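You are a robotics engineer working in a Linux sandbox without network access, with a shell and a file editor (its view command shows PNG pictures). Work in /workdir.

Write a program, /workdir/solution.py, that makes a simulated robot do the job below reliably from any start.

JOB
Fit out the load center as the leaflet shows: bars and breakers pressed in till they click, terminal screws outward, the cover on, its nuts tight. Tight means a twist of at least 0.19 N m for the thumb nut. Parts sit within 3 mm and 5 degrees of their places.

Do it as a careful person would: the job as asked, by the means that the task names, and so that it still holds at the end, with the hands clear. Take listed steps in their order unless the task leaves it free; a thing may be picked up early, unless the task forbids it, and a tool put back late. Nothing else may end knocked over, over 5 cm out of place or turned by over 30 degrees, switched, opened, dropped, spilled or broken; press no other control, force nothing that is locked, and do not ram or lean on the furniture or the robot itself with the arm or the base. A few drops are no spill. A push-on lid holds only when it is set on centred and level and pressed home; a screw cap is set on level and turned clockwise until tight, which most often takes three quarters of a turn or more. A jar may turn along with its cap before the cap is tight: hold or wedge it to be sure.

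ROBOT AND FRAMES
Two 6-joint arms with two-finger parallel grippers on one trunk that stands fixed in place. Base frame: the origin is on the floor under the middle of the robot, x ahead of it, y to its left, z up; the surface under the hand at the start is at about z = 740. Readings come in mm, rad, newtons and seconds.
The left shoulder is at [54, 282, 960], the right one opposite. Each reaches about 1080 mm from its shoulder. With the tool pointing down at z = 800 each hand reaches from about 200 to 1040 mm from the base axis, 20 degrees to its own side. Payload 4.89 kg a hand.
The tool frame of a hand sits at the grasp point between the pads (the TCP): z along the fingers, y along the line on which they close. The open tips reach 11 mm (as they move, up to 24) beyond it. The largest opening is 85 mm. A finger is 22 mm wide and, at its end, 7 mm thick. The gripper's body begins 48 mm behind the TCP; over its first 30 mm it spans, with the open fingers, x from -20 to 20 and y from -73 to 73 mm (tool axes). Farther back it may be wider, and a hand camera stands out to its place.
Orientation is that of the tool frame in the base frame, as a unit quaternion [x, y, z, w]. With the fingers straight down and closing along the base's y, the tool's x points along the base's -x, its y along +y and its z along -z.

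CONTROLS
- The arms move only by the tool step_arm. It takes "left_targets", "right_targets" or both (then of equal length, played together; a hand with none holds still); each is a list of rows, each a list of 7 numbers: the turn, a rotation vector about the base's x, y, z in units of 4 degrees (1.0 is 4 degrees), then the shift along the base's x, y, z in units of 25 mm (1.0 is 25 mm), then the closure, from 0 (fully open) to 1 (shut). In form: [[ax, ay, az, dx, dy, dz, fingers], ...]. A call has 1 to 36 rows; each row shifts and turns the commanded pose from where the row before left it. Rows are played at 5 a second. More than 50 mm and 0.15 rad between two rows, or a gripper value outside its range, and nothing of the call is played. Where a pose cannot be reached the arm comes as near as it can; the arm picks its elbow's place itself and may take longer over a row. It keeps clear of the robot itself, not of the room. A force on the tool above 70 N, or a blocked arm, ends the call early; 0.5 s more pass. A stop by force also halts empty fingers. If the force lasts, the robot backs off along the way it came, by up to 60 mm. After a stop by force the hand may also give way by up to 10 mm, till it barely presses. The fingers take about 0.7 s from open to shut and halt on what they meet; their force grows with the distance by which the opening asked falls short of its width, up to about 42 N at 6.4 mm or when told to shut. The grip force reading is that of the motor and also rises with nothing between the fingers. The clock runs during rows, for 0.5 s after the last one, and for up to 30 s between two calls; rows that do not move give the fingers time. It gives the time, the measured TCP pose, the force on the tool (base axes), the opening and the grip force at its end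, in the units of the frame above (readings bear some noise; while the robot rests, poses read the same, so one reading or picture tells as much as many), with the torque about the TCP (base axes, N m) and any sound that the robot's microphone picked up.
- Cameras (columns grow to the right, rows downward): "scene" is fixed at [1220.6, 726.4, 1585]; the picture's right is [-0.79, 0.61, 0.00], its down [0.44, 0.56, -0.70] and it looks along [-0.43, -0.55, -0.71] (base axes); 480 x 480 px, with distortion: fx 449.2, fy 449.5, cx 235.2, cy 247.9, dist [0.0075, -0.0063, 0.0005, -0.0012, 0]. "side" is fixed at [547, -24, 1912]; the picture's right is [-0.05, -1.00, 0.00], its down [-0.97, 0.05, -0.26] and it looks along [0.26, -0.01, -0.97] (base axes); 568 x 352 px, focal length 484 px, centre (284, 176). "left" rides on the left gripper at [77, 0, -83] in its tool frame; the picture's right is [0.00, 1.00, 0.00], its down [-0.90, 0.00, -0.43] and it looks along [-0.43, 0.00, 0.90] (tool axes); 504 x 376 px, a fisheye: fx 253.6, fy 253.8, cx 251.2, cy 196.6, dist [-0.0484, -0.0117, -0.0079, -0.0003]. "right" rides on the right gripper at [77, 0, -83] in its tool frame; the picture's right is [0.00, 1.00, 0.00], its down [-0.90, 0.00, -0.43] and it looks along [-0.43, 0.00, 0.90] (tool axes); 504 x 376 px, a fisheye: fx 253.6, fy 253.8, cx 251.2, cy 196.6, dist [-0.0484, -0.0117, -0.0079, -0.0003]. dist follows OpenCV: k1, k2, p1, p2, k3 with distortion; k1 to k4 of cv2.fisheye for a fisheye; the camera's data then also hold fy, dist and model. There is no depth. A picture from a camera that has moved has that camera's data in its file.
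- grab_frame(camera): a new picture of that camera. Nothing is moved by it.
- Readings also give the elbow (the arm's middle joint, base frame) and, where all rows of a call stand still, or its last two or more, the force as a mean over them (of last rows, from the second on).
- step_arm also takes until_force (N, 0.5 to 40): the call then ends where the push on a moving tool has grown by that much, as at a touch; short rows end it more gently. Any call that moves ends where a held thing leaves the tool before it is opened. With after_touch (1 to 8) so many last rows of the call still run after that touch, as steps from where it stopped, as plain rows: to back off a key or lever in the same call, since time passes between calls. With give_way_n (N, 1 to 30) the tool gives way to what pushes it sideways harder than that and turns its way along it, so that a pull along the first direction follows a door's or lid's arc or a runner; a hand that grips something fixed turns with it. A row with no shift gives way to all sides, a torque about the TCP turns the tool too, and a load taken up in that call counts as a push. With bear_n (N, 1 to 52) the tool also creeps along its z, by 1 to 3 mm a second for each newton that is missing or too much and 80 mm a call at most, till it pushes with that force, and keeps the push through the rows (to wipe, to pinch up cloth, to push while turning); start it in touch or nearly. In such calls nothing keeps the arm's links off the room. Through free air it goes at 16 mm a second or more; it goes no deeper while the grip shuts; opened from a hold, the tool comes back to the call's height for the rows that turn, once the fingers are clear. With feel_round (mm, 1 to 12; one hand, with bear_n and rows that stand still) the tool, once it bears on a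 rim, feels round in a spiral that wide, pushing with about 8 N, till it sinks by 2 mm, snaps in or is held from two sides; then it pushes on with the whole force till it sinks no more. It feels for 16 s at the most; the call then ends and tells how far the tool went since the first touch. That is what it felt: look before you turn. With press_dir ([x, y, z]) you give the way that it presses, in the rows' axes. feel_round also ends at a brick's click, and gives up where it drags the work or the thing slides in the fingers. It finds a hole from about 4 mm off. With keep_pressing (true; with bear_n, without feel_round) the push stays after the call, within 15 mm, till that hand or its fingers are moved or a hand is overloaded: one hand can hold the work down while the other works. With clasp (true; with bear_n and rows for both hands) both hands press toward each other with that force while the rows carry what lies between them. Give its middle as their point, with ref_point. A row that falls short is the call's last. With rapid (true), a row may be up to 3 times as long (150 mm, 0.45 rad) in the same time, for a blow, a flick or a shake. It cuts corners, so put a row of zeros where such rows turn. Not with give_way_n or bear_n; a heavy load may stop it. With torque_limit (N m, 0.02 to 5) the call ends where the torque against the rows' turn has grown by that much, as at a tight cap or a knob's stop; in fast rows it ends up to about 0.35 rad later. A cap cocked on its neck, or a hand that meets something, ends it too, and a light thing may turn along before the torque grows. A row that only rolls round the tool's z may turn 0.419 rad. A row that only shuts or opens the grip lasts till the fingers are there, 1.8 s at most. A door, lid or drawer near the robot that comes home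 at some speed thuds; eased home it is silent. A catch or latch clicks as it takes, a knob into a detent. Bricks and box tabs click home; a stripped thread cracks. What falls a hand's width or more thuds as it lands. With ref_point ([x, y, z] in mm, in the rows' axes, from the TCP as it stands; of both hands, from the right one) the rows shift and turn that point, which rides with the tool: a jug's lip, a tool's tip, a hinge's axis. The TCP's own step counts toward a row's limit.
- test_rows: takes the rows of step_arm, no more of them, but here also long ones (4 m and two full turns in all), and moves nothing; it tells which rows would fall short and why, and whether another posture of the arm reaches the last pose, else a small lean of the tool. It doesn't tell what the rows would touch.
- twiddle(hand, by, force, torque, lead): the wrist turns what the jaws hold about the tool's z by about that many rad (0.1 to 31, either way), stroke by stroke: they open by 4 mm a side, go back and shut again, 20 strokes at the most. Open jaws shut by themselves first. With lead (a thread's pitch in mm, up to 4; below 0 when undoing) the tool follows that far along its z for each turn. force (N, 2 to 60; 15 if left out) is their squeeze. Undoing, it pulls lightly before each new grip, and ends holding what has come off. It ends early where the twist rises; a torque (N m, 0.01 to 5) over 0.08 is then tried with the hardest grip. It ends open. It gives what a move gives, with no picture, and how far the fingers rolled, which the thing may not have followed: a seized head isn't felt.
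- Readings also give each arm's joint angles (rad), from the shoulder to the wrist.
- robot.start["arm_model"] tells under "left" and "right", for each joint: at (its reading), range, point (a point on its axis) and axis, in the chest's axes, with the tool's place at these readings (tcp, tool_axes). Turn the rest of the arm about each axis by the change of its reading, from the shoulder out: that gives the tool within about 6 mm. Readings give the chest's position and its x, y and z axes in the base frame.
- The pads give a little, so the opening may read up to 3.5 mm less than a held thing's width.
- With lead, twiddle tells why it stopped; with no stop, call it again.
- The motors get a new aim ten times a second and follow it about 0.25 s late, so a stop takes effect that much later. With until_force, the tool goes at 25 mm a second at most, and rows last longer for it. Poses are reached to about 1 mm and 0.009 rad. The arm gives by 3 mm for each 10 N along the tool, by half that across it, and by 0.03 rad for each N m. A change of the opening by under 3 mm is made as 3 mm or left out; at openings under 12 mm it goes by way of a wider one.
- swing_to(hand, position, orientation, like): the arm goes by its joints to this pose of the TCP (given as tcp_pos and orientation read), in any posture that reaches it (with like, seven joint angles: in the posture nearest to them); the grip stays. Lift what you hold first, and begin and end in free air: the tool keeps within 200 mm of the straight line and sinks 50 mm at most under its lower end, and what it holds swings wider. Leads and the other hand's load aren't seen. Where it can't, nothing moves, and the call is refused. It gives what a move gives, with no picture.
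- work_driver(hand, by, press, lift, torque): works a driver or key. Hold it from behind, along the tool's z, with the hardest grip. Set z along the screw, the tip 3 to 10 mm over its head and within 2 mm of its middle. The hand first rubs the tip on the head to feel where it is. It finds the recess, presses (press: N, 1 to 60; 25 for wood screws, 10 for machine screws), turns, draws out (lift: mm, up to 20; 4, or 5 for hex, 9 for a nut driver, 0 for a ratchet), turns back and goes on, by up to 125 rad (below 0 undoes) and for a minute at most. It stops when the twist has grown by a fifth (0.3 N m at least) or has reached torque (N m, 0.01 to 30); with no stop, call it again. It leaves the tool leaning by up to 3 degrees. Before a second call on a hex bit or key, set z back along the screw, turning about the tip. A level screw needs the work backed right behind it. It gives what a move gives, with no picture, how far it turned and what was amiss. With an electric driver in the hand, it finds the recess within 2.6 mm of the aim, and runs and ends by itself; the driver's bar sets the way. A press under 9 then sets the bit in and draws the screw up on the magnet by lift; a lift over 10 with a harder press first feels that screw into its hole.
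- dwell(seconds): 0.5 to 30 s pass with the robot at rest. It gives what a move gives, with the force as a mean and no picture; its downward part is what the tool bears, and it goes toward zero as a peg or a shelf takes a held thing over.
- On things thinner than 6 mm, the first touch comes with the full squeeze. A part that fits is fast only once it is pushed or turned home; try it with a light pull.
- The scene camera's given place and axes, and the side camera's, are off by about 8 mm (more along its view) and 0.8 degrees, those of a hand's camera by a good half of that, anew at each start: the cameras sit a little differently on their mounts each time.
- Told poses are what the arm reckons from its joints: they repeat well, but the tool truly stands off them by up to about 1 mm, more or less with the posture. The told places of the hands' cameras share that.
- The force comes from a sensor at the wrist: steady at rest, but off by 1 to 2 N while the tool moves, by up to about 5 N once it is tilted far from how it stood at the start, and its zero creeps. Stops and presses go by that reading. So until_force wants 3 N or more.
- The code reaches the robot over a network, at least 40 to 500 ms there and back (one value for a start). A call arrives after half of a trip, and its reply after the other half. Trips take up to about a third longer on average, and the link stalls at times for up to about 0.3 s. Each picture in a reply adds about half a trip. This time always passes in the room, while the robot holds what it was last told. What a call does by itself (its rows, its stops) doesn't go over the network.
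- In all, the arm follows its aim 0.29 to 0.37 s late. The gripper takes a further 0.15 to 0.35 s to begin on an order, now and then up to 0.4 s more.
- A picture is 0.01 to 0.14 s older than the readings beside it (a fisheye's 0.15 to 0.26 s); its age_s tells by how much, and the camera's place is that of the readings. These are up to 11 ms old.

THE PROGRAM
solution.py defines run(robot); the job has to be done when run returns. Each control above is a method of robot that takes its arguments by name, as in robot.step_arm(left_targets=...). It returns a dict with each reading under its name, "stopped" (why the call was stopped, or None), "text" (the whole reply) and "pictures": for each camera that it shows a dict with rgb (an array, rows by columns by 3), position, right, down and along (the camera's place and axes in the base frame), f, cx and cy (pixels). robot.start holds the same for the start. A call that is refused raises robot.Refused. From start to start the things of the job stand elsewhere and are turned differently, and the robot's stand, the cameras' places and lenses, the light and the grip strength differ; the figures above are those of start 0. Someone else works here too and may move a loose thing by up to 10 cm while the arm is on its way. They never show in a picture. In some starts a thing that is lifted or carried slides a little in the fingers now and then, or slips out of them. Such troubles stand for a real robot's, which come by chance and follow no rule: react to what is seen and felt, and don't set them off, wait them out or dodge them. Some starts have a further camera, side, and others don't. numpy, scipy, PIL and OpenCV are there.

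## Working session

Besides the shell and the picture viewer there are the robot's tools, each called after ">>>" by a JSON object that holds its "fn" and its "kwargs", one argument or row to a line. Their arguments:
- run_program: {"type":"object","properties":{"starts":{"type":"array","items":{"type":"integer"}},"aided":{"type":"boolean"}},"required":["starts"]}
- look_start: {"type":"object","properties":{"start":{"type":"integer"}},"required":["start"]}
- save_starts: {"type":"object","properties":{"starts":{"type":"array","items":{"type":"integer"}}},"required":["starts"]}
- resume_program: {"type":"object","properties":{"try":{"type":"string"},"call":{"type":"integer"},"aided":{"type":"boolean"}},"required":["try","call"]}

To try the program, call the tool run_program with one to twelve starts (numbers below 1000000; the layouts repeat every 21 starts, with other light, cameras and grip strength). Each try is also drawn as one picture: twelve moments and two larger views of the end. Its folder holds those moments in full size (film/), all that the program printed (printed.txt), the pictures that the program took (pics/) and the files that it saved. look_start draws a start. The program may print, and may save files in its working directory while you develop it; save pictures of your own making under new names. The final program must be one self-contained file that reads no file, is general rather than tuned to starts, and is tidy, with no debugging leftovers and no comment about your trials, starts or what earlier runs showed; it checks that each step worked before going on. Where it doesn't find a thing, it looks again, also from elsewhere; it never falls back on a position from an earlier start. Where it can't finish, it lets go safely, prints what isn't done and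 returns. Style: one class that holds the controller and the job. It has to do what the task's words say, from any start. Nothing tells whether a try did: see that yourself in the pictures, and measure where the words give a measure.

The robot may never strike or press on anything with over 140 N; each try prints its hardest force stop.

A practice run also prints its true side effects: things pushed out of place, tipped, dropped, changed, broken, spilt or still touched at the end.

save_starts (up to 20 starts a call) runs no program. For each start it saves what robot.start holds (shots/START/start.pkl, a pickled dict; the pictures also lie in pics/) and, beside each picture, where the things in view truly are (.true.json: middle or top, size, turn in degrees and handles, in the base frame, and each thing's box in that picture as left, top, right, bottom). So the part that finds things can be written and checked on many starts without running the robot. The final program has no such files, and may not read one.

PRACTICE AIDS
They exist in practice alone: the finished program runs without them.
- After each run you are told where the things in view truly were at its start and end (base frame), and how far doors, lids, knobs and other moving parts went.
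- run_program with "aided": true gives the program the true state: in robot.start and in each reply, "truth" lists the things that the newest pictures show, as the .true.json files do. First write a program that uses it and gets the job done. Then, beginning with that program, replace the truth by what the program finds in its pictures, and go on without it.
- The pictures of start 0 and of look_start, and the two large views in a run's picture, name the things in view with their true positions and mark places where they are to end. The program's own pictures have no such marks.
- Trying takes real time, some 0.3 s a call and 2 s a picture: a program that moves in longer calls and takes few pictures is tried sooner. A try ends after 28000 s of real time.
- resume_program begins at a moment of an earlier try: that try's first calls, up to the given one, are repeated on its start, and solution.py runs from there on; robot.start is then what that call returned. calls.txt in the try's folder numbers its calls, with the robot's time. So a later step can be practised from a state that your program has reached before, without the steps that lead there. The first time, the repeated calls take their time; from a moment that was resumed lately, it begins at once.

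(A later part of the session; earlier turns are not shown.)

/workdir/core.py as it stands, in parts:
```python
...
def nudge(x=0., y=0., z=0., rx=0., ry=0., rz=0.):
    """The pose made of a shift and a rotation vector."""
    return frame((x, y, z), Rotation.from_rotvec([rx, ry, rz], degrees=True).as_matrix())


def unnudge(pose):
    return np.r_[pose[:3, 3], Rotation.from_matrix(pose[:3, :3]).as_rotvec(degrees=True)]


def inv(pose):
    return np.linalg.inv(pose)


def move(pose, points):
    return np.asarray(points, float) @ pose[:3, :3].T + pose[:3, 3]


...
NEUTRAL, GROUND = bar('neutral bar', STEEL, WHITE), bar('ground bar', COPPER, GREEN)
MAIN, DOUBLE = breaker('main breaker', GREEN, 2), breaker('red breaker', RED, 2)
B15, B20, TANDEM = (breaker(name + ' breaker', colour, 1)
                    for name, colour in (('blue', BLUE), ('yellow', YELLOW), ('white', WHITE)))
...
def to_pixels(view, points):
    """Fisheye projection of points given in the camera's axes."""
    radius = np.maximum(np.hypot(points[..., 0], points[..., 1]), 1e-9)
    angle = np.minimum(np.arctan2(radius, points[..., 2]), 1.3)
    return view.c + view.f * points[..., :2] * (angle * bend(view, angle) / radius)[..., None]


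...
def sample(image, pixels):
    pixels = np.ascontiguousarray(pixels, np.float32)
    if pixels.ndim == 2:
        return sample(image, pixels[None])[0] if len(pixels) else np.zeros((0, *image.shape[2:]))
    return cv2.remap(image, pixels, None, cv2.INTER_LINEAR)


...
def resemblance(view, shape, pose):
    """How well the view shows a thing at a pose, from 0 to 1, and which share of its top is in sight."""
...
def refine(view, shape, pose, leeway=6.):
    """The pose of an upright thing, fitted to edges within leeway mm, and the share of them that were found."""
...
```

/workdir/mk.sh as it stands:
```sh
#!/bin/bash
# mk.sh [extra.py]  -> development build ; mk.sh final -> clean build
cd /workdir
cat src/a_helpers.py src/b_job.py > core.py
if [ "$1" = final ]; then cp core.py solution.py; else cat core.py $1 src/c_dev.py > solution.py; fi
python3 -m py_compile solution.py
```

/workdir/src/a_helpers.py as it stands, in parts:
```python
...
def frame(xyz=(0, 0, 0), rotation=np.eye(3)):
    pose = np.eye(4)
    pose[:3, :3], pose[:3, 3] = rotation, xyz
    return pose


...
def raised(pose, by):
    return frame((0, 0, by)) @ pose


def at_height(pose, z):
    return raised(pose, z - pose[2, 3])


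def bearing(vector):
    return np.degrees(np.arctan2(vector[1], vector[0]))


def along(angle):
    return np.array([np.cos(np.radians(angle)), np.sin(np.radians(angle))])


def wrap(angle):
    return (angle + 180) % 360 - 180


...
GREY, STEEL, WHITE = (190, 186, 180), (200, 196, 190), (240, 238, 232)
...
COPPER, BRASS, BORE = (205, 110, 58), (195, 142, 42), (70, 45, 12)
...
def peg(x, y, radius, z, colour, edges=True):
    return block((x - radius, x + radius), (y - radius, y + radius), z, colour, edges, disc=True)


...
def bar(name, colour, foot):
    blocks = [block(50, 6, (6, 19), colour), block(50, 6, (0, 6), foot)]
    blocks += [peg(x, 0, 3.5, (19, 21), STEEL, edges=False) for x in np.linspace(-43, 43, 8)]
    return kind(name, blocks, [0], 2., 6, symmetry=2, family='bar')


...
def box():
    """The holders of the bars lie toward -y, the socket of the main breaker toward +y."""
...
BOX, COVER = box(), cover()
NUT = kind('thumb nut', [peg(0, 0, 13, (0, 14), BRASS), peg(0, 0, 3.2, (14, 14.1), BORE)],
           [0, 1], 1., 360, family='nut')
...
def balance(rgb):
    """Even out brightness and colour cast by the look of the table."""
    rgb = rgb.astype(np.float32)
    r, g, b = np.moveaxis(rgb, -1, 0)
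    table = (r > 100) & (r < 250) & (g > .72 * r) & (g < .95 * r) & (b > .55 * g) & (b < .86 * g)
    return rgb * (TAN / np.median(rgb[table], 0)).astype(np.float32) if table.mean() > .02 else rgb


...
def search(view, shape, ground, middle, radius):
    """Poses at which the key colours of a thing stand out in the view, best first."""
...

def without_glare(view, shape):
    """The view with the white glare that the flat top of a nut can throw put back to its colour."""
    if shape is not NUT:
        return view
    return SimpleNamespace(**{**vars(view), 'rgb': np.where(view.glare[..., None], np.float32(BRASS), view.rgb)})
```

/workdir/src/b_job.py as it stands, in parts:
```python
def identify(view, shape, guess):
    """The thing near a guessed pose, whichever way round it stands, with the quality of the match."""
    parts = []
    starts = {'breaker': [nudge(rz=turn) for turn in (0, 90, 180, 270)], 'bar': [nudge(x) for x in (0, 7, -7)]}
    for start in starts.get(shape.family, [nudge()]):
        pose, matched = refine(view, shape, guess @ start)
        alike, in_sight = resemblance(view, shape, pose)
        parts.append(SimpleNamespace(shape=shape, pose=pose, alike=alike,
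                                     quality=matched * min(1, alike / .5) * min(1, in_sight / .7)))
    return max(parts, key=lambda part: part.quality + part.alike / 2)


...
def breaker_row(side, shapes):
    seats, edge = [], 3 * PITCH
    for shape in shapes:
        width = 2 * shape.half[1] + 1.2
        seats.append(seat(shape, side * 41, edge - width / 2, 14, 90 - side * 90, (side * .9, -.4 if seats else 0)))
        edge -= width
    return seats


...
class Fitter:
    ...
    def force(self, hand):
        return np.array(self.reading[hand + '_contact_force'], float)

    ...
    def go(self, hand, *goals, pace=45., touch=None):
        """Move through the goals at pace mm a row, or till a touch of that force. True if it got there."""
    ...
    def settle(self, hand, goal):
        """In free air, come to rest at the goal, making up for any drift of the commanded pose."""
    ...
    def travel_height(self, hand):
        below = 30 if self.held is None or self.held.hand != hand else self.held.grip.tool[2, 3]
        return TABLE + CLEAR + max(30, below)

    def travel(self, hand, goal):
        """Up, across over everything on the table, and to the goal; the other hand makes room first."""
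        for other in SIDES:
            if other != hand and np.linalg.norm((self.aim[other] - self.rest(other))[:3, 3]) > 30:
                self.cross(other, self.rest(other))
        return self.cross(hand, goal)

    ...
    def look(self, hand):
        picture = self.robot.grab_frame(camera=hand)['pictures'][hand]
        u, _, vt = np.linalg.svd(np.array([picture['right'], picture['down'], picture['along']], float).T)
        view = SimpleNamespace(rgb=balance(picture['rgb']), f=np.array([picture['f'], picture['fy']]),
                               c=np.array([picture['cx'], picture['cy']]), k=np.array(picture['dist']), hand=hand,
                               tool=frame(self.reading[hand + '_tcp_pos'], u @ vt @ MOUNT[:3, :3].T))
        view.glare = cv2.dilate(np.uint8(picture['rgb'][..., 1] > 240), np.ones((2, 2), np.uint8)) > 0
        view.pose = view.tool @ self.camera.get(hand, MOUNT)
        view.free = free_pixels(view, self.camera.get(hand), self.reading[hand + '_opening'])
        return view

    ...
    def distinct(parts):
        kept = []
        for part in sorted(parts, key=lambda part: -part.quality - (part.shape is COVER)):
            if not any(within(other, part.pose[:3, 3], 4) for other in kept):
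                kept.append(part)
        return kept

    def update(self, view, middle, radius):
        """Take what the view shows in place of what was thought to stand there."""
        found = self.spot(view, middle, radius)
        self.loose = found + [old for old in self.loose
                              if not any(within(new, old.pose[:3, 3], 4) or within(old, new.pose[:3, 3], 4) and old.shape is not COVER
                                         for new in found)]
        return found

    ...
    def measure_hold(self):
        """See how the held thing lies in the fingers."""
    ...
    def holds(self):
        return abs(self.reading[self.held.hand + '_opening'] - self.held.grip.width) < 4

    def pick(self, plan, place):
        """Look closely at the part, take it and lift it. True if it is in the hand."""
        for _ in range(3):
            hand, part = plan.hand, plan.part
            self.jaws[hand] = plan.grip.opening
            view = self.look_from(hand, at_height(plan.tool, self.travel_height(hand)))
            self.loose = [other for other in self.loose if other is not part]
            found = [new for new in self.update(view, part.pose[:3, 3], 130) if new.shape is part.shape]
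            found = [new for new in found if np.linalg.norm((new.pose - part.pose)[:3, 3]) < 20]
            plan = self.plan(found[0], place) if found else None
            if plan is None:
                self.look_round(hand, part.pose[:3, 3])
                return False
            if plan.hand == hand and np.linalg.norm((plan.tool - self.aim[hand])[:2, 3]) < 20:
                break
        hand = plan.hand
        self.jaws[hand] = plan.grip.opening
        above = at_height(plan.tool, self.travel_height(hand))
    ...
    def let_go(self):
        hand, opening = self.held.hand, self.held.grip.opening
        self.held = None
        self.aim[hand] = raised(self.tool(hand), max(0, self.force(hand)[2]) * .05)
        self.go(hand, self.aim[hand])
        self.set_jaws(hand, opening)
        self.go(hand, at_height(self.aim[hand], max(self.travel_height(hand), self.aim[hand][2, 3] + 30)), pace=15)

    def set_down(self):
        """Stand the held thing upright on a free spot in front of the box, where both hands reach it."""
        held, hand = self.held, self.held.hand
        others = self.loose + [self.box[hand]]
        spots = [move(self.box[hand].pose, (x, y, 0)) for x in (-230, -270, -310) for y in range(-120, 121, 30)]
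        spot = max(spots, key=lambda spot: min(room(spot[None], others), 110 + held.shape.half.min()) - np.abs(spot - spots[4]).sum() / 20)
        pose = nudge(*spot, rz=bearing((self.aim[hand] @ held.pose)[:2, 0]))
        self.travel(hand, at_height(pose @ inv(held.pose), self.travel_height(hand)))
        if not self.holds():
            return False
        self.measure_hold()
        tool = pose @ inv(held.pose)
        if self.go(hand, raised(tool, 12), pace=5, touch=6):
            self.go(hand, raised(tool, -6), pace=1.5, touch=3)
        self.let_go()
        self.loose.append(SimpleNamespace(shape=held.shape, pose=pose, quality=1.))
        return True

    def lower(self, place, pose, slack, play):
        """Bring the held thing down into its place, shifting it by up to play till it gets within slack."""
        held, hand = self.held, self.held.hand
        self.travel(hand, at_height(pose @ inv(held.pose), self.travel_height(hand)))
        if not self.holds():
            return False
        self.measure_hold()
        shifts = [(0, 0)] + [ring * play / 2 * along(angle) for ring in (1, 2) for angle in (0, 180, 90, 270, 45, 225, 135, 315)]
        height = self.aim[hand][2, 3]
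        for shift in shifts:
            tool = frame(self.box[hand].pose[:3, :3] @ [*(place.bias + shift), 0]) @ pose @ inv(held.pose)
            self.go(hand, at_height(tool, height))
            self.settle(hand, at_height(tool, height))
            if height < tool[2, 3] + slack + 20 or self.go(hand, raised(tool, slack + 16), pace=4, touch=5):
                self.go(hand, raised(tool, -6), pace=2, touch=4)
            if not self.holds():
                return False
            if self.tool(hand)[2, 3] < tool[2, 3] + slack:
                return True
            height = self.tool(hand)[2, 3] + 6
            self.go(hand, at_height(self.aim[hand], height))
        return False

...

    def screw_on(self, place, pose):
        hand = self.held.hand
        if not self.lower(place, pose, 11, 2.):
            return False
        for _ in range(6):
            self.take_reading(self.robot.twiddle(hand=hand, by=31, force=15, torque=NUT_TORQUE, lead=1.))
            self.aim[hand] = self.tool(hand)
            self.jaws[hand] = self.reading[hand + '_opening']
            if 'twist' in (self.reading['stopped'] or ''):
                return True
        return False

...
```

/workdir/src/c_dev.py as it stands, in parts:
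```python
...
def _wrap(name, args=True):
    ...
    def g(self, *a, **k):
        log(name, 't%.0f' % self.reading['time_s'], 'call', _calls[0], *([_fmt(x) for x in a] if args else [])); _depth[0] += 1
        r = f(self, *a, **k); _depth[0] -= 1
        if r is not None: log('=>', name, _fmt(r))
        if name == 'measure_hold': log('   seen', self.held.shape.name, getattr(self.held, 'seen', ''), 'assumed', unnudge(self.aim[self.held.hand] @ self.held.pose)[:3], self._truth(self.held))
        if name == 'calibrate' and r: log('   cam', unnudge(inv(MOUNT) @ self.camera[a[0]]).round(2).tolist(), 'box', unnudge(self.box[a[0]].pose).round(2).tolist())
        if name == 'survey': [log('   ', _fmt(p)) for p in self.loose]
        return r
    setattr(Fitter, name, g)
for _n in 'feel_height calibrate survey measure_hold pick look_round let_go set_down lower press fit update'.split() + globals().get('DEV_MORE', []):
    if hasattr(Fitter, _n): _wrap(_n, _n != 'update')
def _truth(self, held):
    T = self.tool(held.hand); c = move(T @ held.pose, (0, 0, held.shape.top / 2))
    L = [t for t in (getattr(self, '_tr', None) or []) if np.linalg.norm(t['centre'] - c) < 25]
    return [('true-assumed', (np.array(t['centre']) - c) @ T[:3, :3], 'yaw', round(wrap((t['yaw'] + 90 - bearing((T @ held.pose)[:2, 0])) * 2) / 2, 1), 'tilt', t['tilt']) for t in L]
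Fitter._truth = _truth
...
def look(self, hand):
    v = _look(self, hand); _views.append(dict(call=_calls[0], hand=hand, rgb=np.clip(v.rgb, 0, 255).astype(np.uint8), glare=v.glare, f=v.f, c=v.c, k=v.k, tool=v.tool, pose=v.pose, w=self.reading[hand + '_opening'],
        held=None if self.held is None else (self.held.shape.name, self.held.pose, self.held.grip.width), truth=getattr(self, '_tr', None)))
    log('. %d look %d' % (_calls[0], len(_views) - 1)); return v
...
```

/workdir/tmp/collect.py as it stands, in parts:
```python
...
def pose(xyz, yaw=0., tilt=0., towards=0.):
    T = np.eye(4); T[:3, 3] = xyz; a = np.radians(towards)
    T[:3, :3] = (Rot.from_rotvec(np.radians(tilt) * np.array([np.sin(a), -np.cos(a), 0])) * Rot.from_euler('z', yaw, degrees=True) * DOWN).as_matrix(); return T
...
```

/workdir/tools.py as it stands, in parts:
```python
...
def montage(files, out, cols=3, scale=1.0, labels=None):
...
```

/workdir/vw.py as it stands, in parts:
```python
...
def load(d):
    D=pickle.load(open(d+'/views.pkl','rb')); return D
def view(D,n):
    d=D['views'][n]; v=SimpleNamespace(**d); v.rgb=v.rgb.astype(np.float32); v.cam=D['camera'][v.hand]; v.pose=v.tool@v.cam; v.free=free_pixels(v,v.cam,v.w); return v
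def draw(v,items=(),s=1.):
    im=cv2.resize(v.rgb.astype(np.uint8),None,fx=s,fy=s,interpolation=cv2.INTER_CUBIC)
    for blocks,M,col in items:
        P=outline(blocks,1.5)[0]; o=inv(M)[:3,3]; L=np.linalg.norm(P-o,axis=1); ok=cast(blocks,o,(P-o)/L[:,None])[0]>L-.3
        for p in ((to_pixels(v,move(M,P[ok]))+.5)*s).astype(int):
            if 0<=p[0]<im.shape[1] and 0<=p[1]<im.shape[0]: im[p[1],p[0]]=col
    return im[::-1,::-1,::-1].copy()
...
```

```bash
cd /workdir && awk '/lower t511/{f=1} /press t559/{f=0} f' runs/011_start1/log.txt | cut -c1-150 | head -40;  awk '/lower t774/{f=1} /=> fit/{f=0} f' runs/011_start1/log.txt | cut -c1-150 | head -30; cat vw.py
```

```text
 lower t511 call 232 <main breaker [  0.  122.1  14.    0. ] q=0.00> [819.6 121.9 753.5   0.1] 4 2.4
  . 233 step l n14 u [820.6 121.7 898.3 -90.2  -0.2  -0.2] F [ 0.3 -0.1 -2.8] op 44.1 
  measure_hold t515 call 233
   . 234 look 47
  => measure_hold 0.7948717948717948
     seen main breaker (array([-0.1,  0.1,  0.7,  0.1,  0.8,  0. ]), np.float64(0.7948717948717948)) assumed [819.6 121.9 832. ] [('true-assumed', arr
  . 235 step l n1 u [820.5 121.5 898.4 -90.2  -0.2  -0.2] F [ 0.5 -0.1 -2.9] op 44.1 
  . 236 step l n1 u [820.5 121.5 898.4 -90.2  -0.2  -0.2] F [ 0.2 -0.1 -2.9] op 44.1 
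  . 237 step l n1 u [820.5 121.5 898.4 -90.2  -0.2  -0.2] F [ 0.3 -0.1 -3. ] op 44.1 
  . 238 step l n1 u [819.8 121.9 899.7 -89.6  -0.    0.3] F [ 0.   0.1 -3. ] op 44.1 
  . 239 step l n15 u5 [820.  122.1 841.6 -89.6  -0.    0.3] F [ 0.3  0.4 -2.6] op 44.1 
  . 240 step l n14 u4 [819.7 121.6 831.6 -89.6  -0.    0.3] F [ 0.8 -0.6 -2.5] op 44.1 TOUCH
  . 241 step l n1 u [820.  121.3 837.2 -89.6  -0.    0.3] F [ 0.2  0.1 -3.1] op 44.1 
  . 242 step l n1 u [820.9 122.  837.4 -89.6  -0.    0.3] F [ 0.2 -0.3 -3.1] op 44.1 
  . 243 step l n1 u [821.  122.  837.5 -89.6  -0.    0.3] F [ 0.3 -0.3 -2.9] op 44.1 
  . 244 step l n12 u4 [820.3 121.6 828.1 -89.6   0.    0. ] F [ 0.2 -0.3 -2.7] op 44.1 TOUCH
  . 245 step l n1 u [820.5 121.6 834.  -89.6   0.2   0. ] F [ 0.3  0.1 -2.8] op 44.1 
  . 246 step l n1 u [818.4 121.5 834.1 -89.6   0.    0. ] F [ 0.  -0.4 -2.8] op 44.1 
  . 247 step l n1 u [818.5 121.4 834.2 -89.6   0.    0. ] F [ 0.2 -0.3 -3. ] op 44.1 
  . 248 step l n10 u4 [818.7 121.4 827.9 -89.6  -0.    0.2] F [ 0.2 -0.1 -3.1] op 44.1 TOUCH
  . 249 step l n1 u [818.9 121.5 833.8 -89.6   0.2   0. ] F [ 0.4  0.  -3.3] op 44.1 
  . 250 step l n1 u [819.8 123.3 833.8 -89.6   0.    0. ] F [ 0.7  0.2 -3.2] op 44.1 
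  . 251 step l n1 u [819.8 123.3 833.8 -89.6   0.    0. ] F [ 0.6  0.1 -3.1] op 44.1 
  . 252 step l n10 u4 [819.9 122.8 832.2 -89.6   0.    0. ] F [-0.1 -0.5 -2.6] op 44.1 TOUCH
  . 253 step l n1 u [819.8 122.9 838.  -89.6   0.    0. ] F [ 0.6 -0.2 -3.1] op 44.1 
  . 254 step l n1 u [819.7 120.5 838.4 -89.6  -0.    0.2] F [ 0.2  0.5 -2.5] op 44.1 
  . 255 step l n1 u [819.8 120.5 838.4 -89.6   0.    0. ] F [ 0.2  0.3 -2.7] op 44.1 
  . 256 step l n12 u4 [819.9 120.5 827.8 -89.6   0.    0. ] F [ 0.4 -0.4 -2.9] op 44.1 TOUCH
  . 257 step l n1 u [820.1 120.5 833.5 -89.6   0.2   0. ] F [ 0.2  0.  -3.2] op 44.1 
  . 258 step l n1 u [820.9 122.4 834.1 -89.6   0.    0. ] F [ 0.4 -0.2 -2.9] op 44.1 
  . 259 step l n1 u [820.9 122.4 834.1 -89.6   0.    0. ] F [ 0.2 -0.1 -2.9] op 44.1 
  . 260 step l n10 u4 [821.1 122.2 831.8 -89.6  -0.    0.2] F [ 0.4 -0.1 -2.9] op 44.1 TOUCH
  . 261 step l n1 u [820.2 122.5 837.  -89.6   0.    0. ] F [ 0.8  0.1 -2.9] op 44.1 
  . 262 step l n1 u [819.5 120.7 837.3 -89.6   0.    0. ] F [ 0.5  0.  -2.7] op 44.1 
  . 263 step l n1 u [819.5 120.7 837.2 -89.6   0.    0. ] F [ 0.4 -0.1 -2.5] op 44.1 
  . 264 step l n12 u4 [819.3 121.  822.6 -89.6   0.    0. ] F [ 0.4 -0.4 -1.1] op 44.1 TOUCH
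 => lower True
 lower t774 call 373 <blue breaker [ 41.  -13.1  14.    0. ] q=0.00> [861.7 -13.1 755.5   0.2] 4 2.4
  . 374 step r n15 u [861.6 -12.8 900.   89.8  -0.   -0.2] F [-0.3  0.9 -1.3] op 44.1 
  measure_hold t778 call 374
   . 375 look 57
  => measure_hold 0.76
     seen blue breaker (array([-0.9,  0.1,  1.9,  0. ,  0.3, -0. ]), np.float64(0.76)) assumed [861.7 -13.1 832. ] [('true-assumed', array([0.1, 0.6, 
  . 376 step r n1 u [862.6 -13.4 899.7  89.8  -0.   -0.2] F [-0.1  0.9 -1.3] op 44.1 
  . 377 step r n1 u [862.6 -13.4 900.   89.8  -0.   -0.2] F [-0.2  0.7 -1.2] op 44.1 
  . 378 step r n15 u5 [862.6 -13.1 843.   89.8  -0.   -0.2] F [ 0.3  0.2 -1.5] op 44.1 
  . 379 step r n14 u4 [862.4 -13.1 830.8  89.8  -0.   -0.2] F [-0.7  0.   0.4] op 44.1 TOUCH
  . 380 step r n1 u [862.4 -13.2 836.2  89.8  -0.   -0.2] F [ 0.4  0.3 -0.9] op 44.1 
  . 381 step r n1 u [863.7 -13.7 836.9  89.8  -0.   -0.2] F [ 0.   0.4 -0.8] op 44.1 
  . 382 step r n1 u [863.7 -13.6 836.8  89.8  -0.   -0.2] F [ 0.3  0.5 -0.8] op 44.1 
  . 383 step r n10 u4 [863.4 -13.4 831.3  89.8  -0.   -0.2] F [-0.4  0.3  0.3] op 44.1 TOUCH
  . 384 step r n1 u [863.1 -13.5 837.2  89.8  -0.   -0.2] F [ 0.6  0.4 -2. ] op 44.1 
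  . 385 step r n1 u [861.2 -13.3 838.3  89.8   0.1  -0.1] F [ 0.2  0.4 -1.5] op 44.1 
  . 386 step r n1 u [861.1 -13.3 837.8  89.8  -0.   -0.2] F [ 0.4  0.1 -1.8] op 44.1 
  . 387 step r n10 u4 [861.3 -13.1 825.5  89.8   0.1  -0.1] F [0.2 0.4 0.5] op 44.1 TOUCH
 => lower True
 press t799 call 387 right 5
  . 388 step r n1 u [861.3 -13.  825.4  89.8   0.1  -0.1] F [-0.3  0.   5.6] op 44.1 
  . 389 step r n1 u [861.6 -12.9 825.4  89.8   0.1  -0.1] F [-0.8 -0.3  8.8] op 44.1 
  . 390 step r n1 u [861.7 -13.1 825.3  89.8   0.4   0.1] F [-1.3  0.2 12.8] op 44.1 
  . 391 step r n1 u [861.1 -13.4 824.6  89.8   0.3  -0. ] F [-4.6 -1.9 17.5] op 44.1  heard: snap
 => press True
 let_go t803 call 391
  . 392 step r n1 u [861.1 -13.4 824.6  89.8   0.3  -0. ] F [-4.4 -1.7 17.9] op 44.1 
  . 393 step r n1 u [861.3 -13.2 823.2  89.8   0.3  -0. ] F [ 0.8 -0.4  0.6] op 56.0 
  . 394 step r n3 u [860.8 -13.2 849.9  89.8   0.3  -0. ] F [ 0.8  0.4 -1.1] op 56.0 
"""vw.py run_dir n n n ... : montage of the program's views (with the held model drawn)"""
import sys,pickle; from core import *
from tools import montage
KINDS={k.name:k for k in (NEUTRAL,GROUND,MAIN,DOUBLE,B15,B20,TANDEM,COVER,NUT)}
def load(d):
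    D=pickle.load(open(d+'/views.pkl','rb')); return D
def view(D,n):
    d=D['views'][n]; v=SimpleNamespace(**d); v.rgb=v.rgb.astype(np.float32); v.cam=D['camera'][v.hand]; v.pose=v.tool@v.cam; v.free=free_pixels(v,v.cam,v.w); return v
def draw(v,items=(),s=1.):
    im=cv2.resize(v.rgb.astype(np.uint8),None,fx=s,fy=s,interpolation=cv2.INTER_CUBIC)
    for blocks,M,col in items:
        P=outline(blocks,1.5)[0]; o=inv(M)[:3,3]; L=np.linalg.norm(P-o,axis=1); ok=cast(blocks,o,(P-o)/L[:,None])[0]>L-.3
        for p in ((to_pixels(v,move(M,P[ok]))+.5)*s).astype(int):
            if 0<=p[0]<im.shape[1] and 0<=p[1]<im.shape[0]: im[p[1],p[0]]=col
    return im[::-1,::-1,::-1].copy()
if __name__=='__main__':
    D=load(sys.argv[1]); ns=[int(x) for x in sys.argv[2:]]; ims=[]
    for n in ns:
        v=view(D,n); ims.append(draw(v,[(KINDS[v.held[0]].blocks,inv(v.cam)@v.held[1],(0,255,255))] if v.held else ()))
    montage(ims,'tmp/m1.png',min(3,len(ns)),labels=ns)
```

```bash
cd /workdir && grep 'look [0-9]' runs/011_start2/log.txt | tr -s ' ' | tr '\n' ';' | cut -c1-900; echo; grep -A1 'call 182 <right\|call 206 <right' runs/011_start1/log.txt | cut -c1-60; grep 'look [0-9]' runs/011_start1/log.txt | tr -s ' ' | tr '\n' ';' | cut -c400-800
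```

```text
 . 4 look 0; . 7 look 1; . 10 look 2; . 13 look 3; . 16 look 4; . 19 look 5; . 22 look 6; . 25 look 7; . 33 look 8; . 36 look 9; . 39 look 10; . 42 look 11; . 45 look 12; . 48 look 13; . 51 look 14; . 54 look 15; . 62 look 16; . 65 look 17; . 68 look 18; . 71 look 19; . 74 look 20; . 77 look 21; . 81 look 22; . 84 look 23; . 87 look 24; . 90 look 25; . 93 look 26; . 96 look 27; . 100 look 28; . 109 look 29; . 118 look 30; . 127 look 31; . 145 look 32; . 156 look 33; . 165 look 34; . 168 look 35; . 171 look 36; . 174 look 37; . 177 look 38; . 180 look 39; . 184 look 40; . 187 look 41; . 190 look 42; . 193 look 43; . 196 look 44; . 199 look 45; . 203 look 46; . 206 look 47; . 209 look 48; . 212 look 49; . 215 look 50; . 218 look 51; . 222 look 52; . 225 look 53; . 228 look 54; . 231 look 55; . 234 look 56; . 237 look 57; . 241 look 58; . 244 look 59; . 247 look 60; . 250 look 61; . 253 loo

 pick t402 call 182 <right <main breaker [ 971.7 -316.8  741
  . 183 step r n8 u [ 970.  -317.6  845.9  -15.6    4.4   -1
--
 pick t449 call 206 <right <main breaker [ 970.8 -316.4  741
  . 207 step r n5 u [ 970.8 -317.6  844.9  -15.5    4.5   -1
07 look 29; . 116 look 30; . 127 look 31; . 143 look 32; . 150 look 33; . 159 look 34; . 168 look 35; . 185 look 36; . 188 look 37; . 191 look 38; . 194 look 39; . 197 look 40; . 200 look 41; . 203 look 42; . 206 look 43; . 209 look 44; . 218 look 45; . 227 look 46; . 234 look 47; . 278 look 48; . 287 look 49; . 296 look 50; . 305 look 51; . 324 look 52; . 331 look 53; . 340 look 54; . 349 look 55;
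```

```bash
cd /workdir && cat > tmp/v1.py <<'E'
import sys; sys.path.insert(0,'/workdir')
from vw import *
A=load('runs/011_start1');B=load('runs/011_start2')
ims=[draw(view(A,36),[(MAIN.blocks,inv(view(A,36).pose)@nudge(970.9,-316.5,741.5,rz=-15.8),(0,255,255))]),
draw(view(A,66),[(DOUBLE.blocks,inv(view(A,66).pose)@nudge(981.3,-192.8,741.5,rz=27.4),(0,255,255))]),
draw(view(B,32)),draw(view(B,34)),draw(view(B,35)),draw(view(B,33))]
montage(ims,'tmp/m1.png',3)
E
python3 tmp/v1.py
```

```text
(no output)
```

View /workdir/tmp/m1.png

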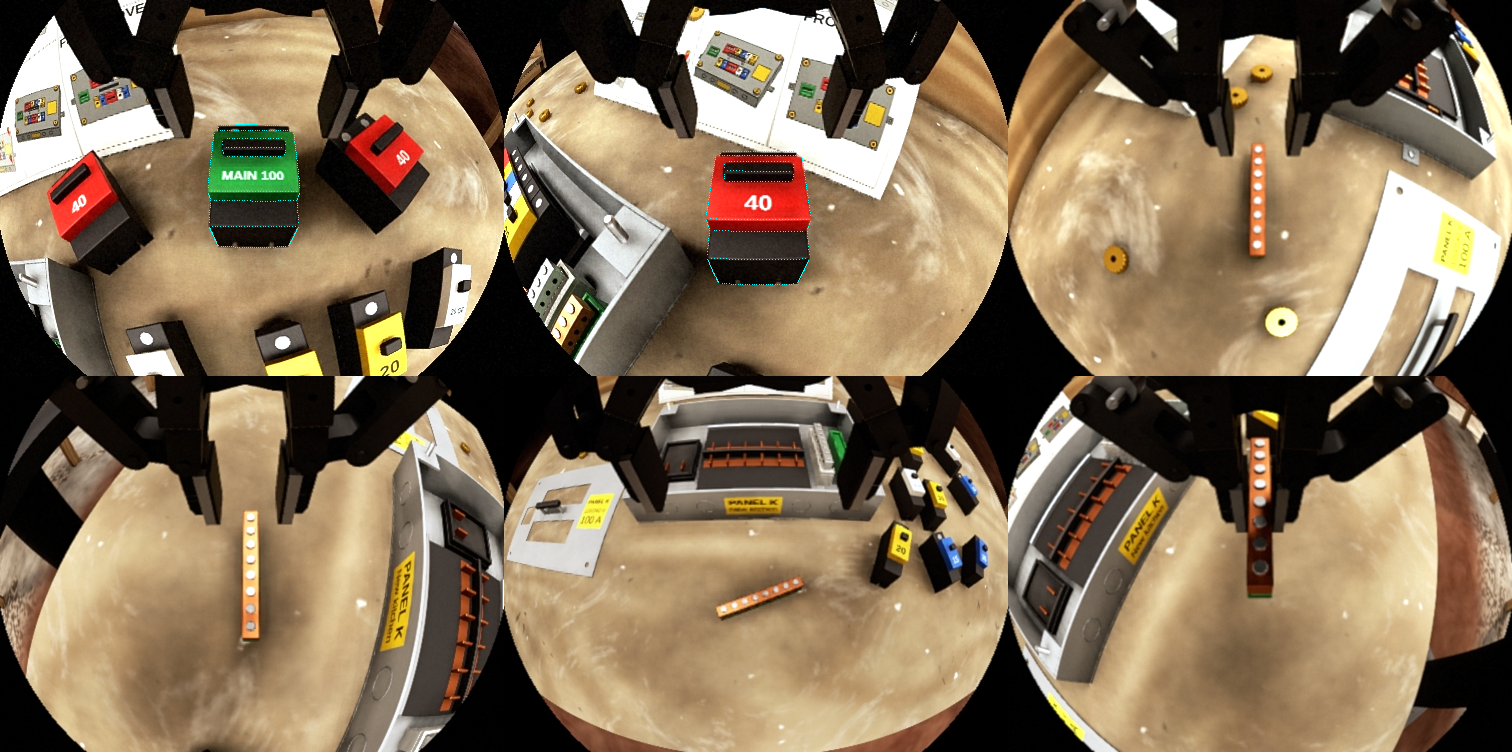

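```bash
cd /workdir && cat > tmp/v2.py <<'E'
import sys; sys.path.insert(0,'/workdir')
from vw import *
np.set_printoptions(precision=2,suppress=True)
A=load('runs/011_start1');B=load('runs/011_start2')
for D,n,sh,P in ((A,36,MAIN,nudge(970.9,-316.5,741.5,rz=-15.8)),(A,66,DOUBLE,nudge(981.3,-192.8,741.5,rz=27.4)),(B,32,GROUND,nudge(961.7,295,740,rz=111.4)),(B,34,GROUND,nudge(592,-7,740,rz=111))):
    v=view(D,n); p,m=refine(v,sh,P); print(sh.name,unnudge(inv(P)@p),m,resemblance(v,sh,p))
    for t in (0,90,180,270):
        p,m=refine(v,sh,P@nudge(rz=t)); print('   ',t,unnudge(inv(P)@p),round(m,2),np.array(resemblance(v,sh,p)))
for n in range(22,28):
    v=view(B,n)
    for sh in (B15,TANDEM):
        r=identify(v,sh,nudge(747,-243,740,rz=-1)); print(n,sh.name,round(r.quality,2),round(r.alike,2), sample(v.rgb,to_pixels(v,move(inv(v.pose)@r.pose,[[15,5,57],[-18,8,57]]))).round())
v=view(B,34); G=GROUND.blocks.copy(); G[:,9]=1
a=draw(v,[(G,inv(v.pose)@nudge(592.3,-7.3,740,rz=111),(0,0,255))],4)[480:1100,850:1150]
v=view(B,33); b=draw(v,[(G,inv(v.cam)@nudge(-6.9,0,1.1)@v.held[1],(0,0,255))],3)[130:750,600:900]
v=view(B,30); N=NEUTRAL.blocks.copy(); N[:,9]=1; c=draw(v,[(N,inv(v.pose)@nudge(590.3,-1.9,740,rz=83.3),(0,0,255))],4)[480:1100,850:1150]
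v=view(B,31); d=draw(v,[],3)[130:750,600:900]
e=draw(view(B,30),[],4)[480:1100,850:1150]
cv2.imwrite('tmp/m1.png',np.hstack([a,b,c,d,e]))
E
python3 tmp/v2.py
```

```text
main breaker [-0.51  0.15  0.    0.    0.    0.11] 0.96875 (np.float32(0.6351764), np.float64(1.0))
    0 [-0.51  0.15  0.    0.    0.    0.11] 0.97 [0.64 1.  ]
    90 [ 3.1   0.6   0.    0.    0.   90.29] 0.24 [0.34 1.  ]
    180 [  -0.54    0.15    0.     -0.     -0.   -179.87] 0.82 [0.38 1.  ]
    270 [  3.17   3.56   0.     0.     0.   -89.65] 0.3 [0.29 1.  ]
red breaker [-0.21  0.09  0.    0.    0.    0.18] 0.927710843373494 (np.float32(0.7767593), np.float64(1.0))
    0 [-0.21  0.09  0.    0.    0.    0.18] 0.93 [0.78 1.  ]
    90 [ 3.56 -1.46  0.    0.    0.   90.75] 0.25 [0.34 1.  ]
    180 [  -0.19    0.1     0.     -0.     -0.   -179.76] 0.79 [0.42 1.  ]
    270 [  3.5    3.51   0.     0.     0.   -89.49] 0.31 [0.26 1.  ]
ground bar [-0.65 -0.03  0.    0.    0.   -0.12] 0.9705882352941176 (np.float32(0.76165044), np.float64(1.0))
    0 [-0.65 -0.03  0.    0.    0.   -0.12] 0.97 [0.76 1.  ]
    90 [ 1.01 -0.02  0.    0.    0.   89.3 ] 0.08 [0.22 1.  ]
    180 [ -0.72  -0.04   0.     0.     0.   179.91] 0.97 [0.76 1.  ]
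    270 [  1.01  -0.04   0.    -0.    -0.   -90.86] 0.08 [0.22 1.  ]
ground bar [ 0.08 -0.13  0.    0.    0.   -0.04] 0.9532710280373832 (np.float32(0.56852156), np.float64(1.0))
    0 [ 0.08 -0.13  0.    0.    0.   -0.04] 0.95 [0.57 1.  ]
    90 [-1.3   0.01  0.    0.    0.   89.55] 0.04 [0.21 1.  ]
    180 [ -0.02  -0.13   0.     0.     0.   179.96] 0.94 [0.57 1.  ]
    270 [ -1.31  -0.01   0.    -0.    -0.   -90.46] 0.04 [0.21 1.  ]
22 blue breaker 0.03 0.96 [[11.  7.  4.]
 [16.  9.  4.]]
22 white breaker 0.03 0.96 [[11.  7.  4.]
 [16.  9.  4.]]
23 blue breaker 0.76 0.58 [[228. 227. 229.]
 [247. 250. 255.]]
23 white breaker 0.75 0.83 [[227. 225. 227.]
 [247. 250. 255.]]
24 blue breaker 0.85 0.68 [[255. 255. 255.]
 [255. 255. 255.]]
24 white breaker 0.85 0.87 [[255. 255. 255.]
 [255. 255. 255.]]
25 blue breaker 0.85 0.65 [[255. 255. 255.]
 [255. 255. 255.]]
25 white breaker 0.86 0.84 [[255. 255. 255.]
 [255. 255. 255.]]
26 blue breaker 0.0 0.0 [[0. 0. 0.]
 [0. 0. 0.]]
26 white breaker 0.0 0.0 [[0. 0. 0.]
 [0. 0. 0.]]
27 blue breaker 0.0 0.0 [[0. 0. 0.]
 [0. 0. 0.]]
27 white breaker 0.0 0.0 [[0. 0. 0.]
 [0. 0. 0.]]
```

View /workdir/tmp/m1.png

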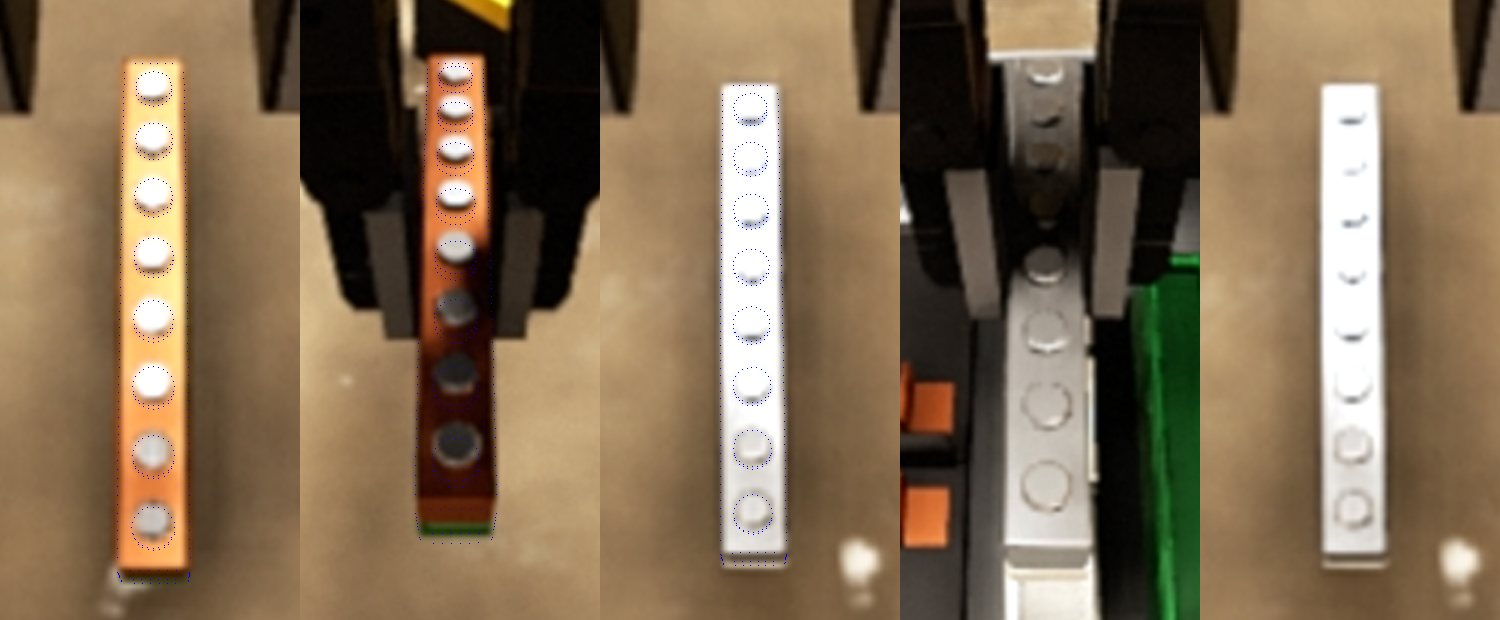

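```bash
cd /workdir && python3 - <<'E'
s=open('src/a_helpers.py').read()
s=s.replace("[peg(x, 0, 3.5, (19, 21), STEEL, edges=False) for x in np.linspace(-43, 43, 8)]","[peg(x, 0, 3.3, (19, 21), STEEL) for x in np.linspace(-43, 43, 8)]")
open('src/a_helpers.py','w').write(s)
s=open('src/b_job.py').read()
s=s.replace("key=lambda part: -part.quality - (part.shape is COVER)):","key=lambda part: -part.quality - part.alike / 2 - (part.shape is COVER)):")
s=s.replace("'bar': [nudge(x) for x in (0, 7, -7)]","'bar': [nudge(x) for x in (0, 6, -6, 12, -12)]")
s=s.replace("""            self.loose = [other for other in self.loose if other is not part]
            found = [new for new in self.update(view, part.pose[:3, 3], 130) if new.shape is part.shape]
""","""            found = [new for new in self.update(view, part.pose[:3, 3], 130) if new.shape is part.shape]
            self.loose = [other for other in self.loose if other is not part]
""")
s=s.replace("pose=pose, quality=1.))","pose=pose, quality=1., alike=1.))")
s=s.replace("""        self.aim[hand] = raised(self.tool(hand), max(0, self.force(hand)[2]) * .05)
        self.go(hand, self.aim[hand])
""","""        self.go(hand, at_height(self.aim[hand], max(self.aim[hand][2, 3], self.tool(hand)[2, 3] - 1)))
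""")
a=s.index("    def lower(");b=s.index("    def screw_on(")
s=s[:a]+'''    def lower(self, place, pose, slack, play, force):
        """Bring the held thing down into its place, shifting it by up to play till it gets within slack."""
        held, hand = self.held, self.held.hand
        self.travel(hand, at_height(pose @ inv(held.pose), self.travel_height(hand)))
        if not self.holds():
            return False
        self.measure_hold()
        shifts = [(0, 0)] + [ring * play / 2 * along(angle) for ring in (1, 2) for angle in (0, 180, 90, 270, 45, 225, 135, 315)]
        height = self.aim[hand][2, 3]
        for shift in shifts:
            tool = frame(self.box[hand].pose[:3, :3] @ [*(place.bias + shift), 0]) @ pose @ inv(held.pose)
            self.settle(hand, at_height(tool, height))
            held.weight = self.force(hand)
            if height < tool[2, 3] + slack + 20 or self.go(hand, raised(tool, slack + 16), pace=4, touch=5):
                self.go(hand, raised(tool, -6), pace=2, touch=4)
            self.push(force, tool[2, 3] + slack)
            if not self.holds():
                return False
            if self.tool(hand)[2, 3] < tool[2, 3] + slack:
                return True
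            height = self.tool(hand)[2, 3] + 5
            self.go(hand, at_height(self.aim[hand], height))
        return False

    def push(self, force, floor=0.):
        """Push down step by step, giving way to the sides, till a click, that force or the floor height."""
        hand, clicks = self.held.hand, self.clicks
        for _ in range(16):
            felt = self.force(hand) - self.held.weight
            if self.clicks > clicks or felt[2] > force or self.tool(hand)[2, 3] < floor:
                break
            aside = np.where(np.abs(felt[:2]) > 2, np.clip(felt[:2] * .15, -1, 1), 0)
            if not self.go(hand, frame((*aside, -3)) @ self.aim[hand]):
                break

    def click_in(self, place, pose):
        clicks = self.clicks
        if self.lower(place, pose, 3.5, 2.4, 16) and self.clicks == clicks:
            self.push(55)
        return self.clicks > clicks

    def put_cover_on(self, place, pose):
        return self.lower(place, pose, 2.5, 2., 8)

'''+s[b:]
s=s.replace("self.lower(place, pose, 11, 2.):","self.lower(place, pose, 11, 2., 6):")
s=s.replace("(side * .9, -.4 if seats else 0)","(side * .6, -.3 if seats else 0)")
open('src/b_job.py','w').write(s)
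s=open('src/c_dev.py').read()
s=s.replace("lower press fit","lower push fit").replace("'yaw', round(wrap((t['yaw'] + 90 - bearing((T @ held.pose)[:2, 0])) * 2) / 2, 1)","'yaw', float(round(wrap((t['yaw'] + 90 - bearing((T @ held.pose)[:2, 0])) * 2) / 2, 1))")
s=s.replace("getattr(self.held, 'seen', ''), 'assumed', unnudge(self.aim[self.held.hand] @ self.held.pose)[:3], self._truth","self.held.seen[0], '%.2f' % self.held.seen[1], self._truth")
open('src/c_dev.py','w').write(s)
E
./mk.sh && cat > tmp/v3.py <<'E'
import sys; sys.path.insert(0,'/workdir')
from vw import *
np.set_printoptions(precision=2,suppress=True)
B=load('runs/011_start2')
for n,sh,P in ((32,GROUND,nudge(961.7,295,740,rz=111.4)),(34,GROUND,nudge(592,-7,740,rz=111)),(35,GROUND,nudge(592,-7,740,rz=111)),(30,NEUTRAL,nudge(590.3,-1.9,740,rz=83.3))):
    v=view(B,n)
    print(n,[(round(s,2),unnudge(inv(P)@g)[[0,1,5]].round(1).tolist()) for s,g in search(v,sh,740,P[:3,3],130)[:2]])
    for t in (0,4,8,12,-8,-12):
        p,m=refine(v,sh,P@nudge(t)); print('   ',t,unnudge(inv(P)@p)[0].round(1),round(m,2),round(float(resemblance(v,sh,p)[0]),2),end=';')
    print()
E
python3 tmp/v3.py
```

```text
32 [(np.float32(0.3), [-0.0, -0.0, 2.6])]
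    0 -0.5 0.99 0.76;    4 -0.5 0.99 0.76;    8 11.6 0.86 0.71;    12 11.6 0.86 0.71;    -8 -12.7 0.88 0.71;    -12 -12.7 0.88 0.71;
34 []
    0 0.1 0.96 0.57;    4 0.1 0.96 0.57;    8 12.4 0.85 0.49;    12 12.4 0.85 0.49;    -8 -12.2 0.86 0.57;    -12 -12.2 0.86 0.57;
35 [(np.float32(0.24), [-23.4, 0.4, 3.0])]
    0 -0.3 0.99 0.76;    4 -0.3 0.99 0.76;    8 11.6 0.86 0.68;    12 11.6 0.86 0.68;    -8 -12.5 0.85 0.73;    -12 -12.5 0.86 0.73;
30 [(np.float32(0.67), [0.0, 0.0, 0.7])]
    0 0.1 0.97 0.85;    4 0.1 0.97 0.85;    8 6.3 0.9 0.83;    12 12.0 0.84 0.78;    -8 -10.4 0.9 0.78;    -12 -10.4 0.9 0.78;
```

```bash
cd /workdir && python3 - <<'E'
s=open('src/a_helpers.py').read()
a=s.index("def without_glare(")
s=s[:a]+'''def without_glare(view, shape):
    """The view with the glare that brass and copper can throw put back to their colour."""
    red, green, blue = np.moveaxis(view.raw.astype(int), -1, 0)
    if shape is NUT:
        glare, colour = cv2.dilate(np.uint8(green > 240), np.ones((2, 2), np.uint8)) > 0, BRASS
    elif shape is GROUND:
        glare, colour = (red > 240) & (red > blue + 70) & (red > green + 15), COPPER
    else:
        return view
    return SimpleNamespace(**{**vars(view), 'rgb': np.where(glare[..., None], np.float32(colour), view.rgb)})
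'''
open('src/a_helpers.py','w').write(s)
s=open('src/b_job.py').read()
s=s.replace("""        view.glare = cv2.dilate(np.uint8(picture['rgb'][..., 1] > 240), np.ones((2, 2), np.uint8)) > 0
""","").replace("view = SimpleNamespace(rgb=balance(picture['rgb']), f=","view = SimpleNamespace(raw=picture['rgb'], rgb=balance(picture['rgb']), f=")
open('src/b_job.py','w').write(s)
s=open('src/c_dev.py').read()
s=s.replace("rgb=np.clip(v.rgb, 0, 255).astype(np.uint8), glare=v.glare,","raw=v.raw,")
open('src/c_dev.py','w').write(s)
s=open('vw.py').read()
s=s.replace("v.rgb=v.rgb.astype(np.float32);","v.raw=d.get('raw',d.get('rgb')); v.rgb=balance(v.raw);").replace("cv2.resize(v.rgb.astype(np.uint8)","cv2.resize(v.raw")
open('vw.py','w').write(s)
E
./mk.sh; sed -i 's/v=view(B,n)$/v=without_glare(view(B,n),sh)/' tmp/v3.py; python3 tmp/v3.py
```

```text
32 [(np.float32(0.35), [-0.0, -0.0, 2.6])]
    0 -0.2 0.98 0.8;    4 -0.2 0.98 0.8;    8 12.0 0.84 0.73;    12 12.0 0.84 0.73;    -8 -12.3 0.88 0.74;    -12 -12.3 0.88 0.74;
34 [(np.float32(0.29), [-0.0, 0.0, -3.0]), (np.float32(0.16), [-32.1, -122.6, -21.0])]
    0 0.3 0.97 0.84;    4 0.3 0.97 0.84;    8 12.7 0.86 0.76;    12 12.7 0.87 0.76;    -8 -11.9 0.86 0.78;    -12 -11.9 0.86 0.78;
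35 [(np.float32(0.28), [-1.9, 0.7, 3.0])]
    0 -0.3 0.99 0.81;    4 -0.3 0.99 0.81;    8 11.8 0.85 0.77;    12 11.8 0.85 0.77;    -8 -12.4 0.86 0.76;    -12 -12.4 0.86 0.76;
30 [(np.float32(0.64), [0.0, 0.0, 0.7]), (np.float32(0.15), [-0.5, -98.7, 6.7])]
    0 0.1 0.97 0.83;    4 0.1 0.97 0.83;    8 6.3 0.9 0.81;    12 12.0 0.84 0.76;    -8 -10.4 0.9 0.77;    -12 -10.4 0.9 0.77;
```

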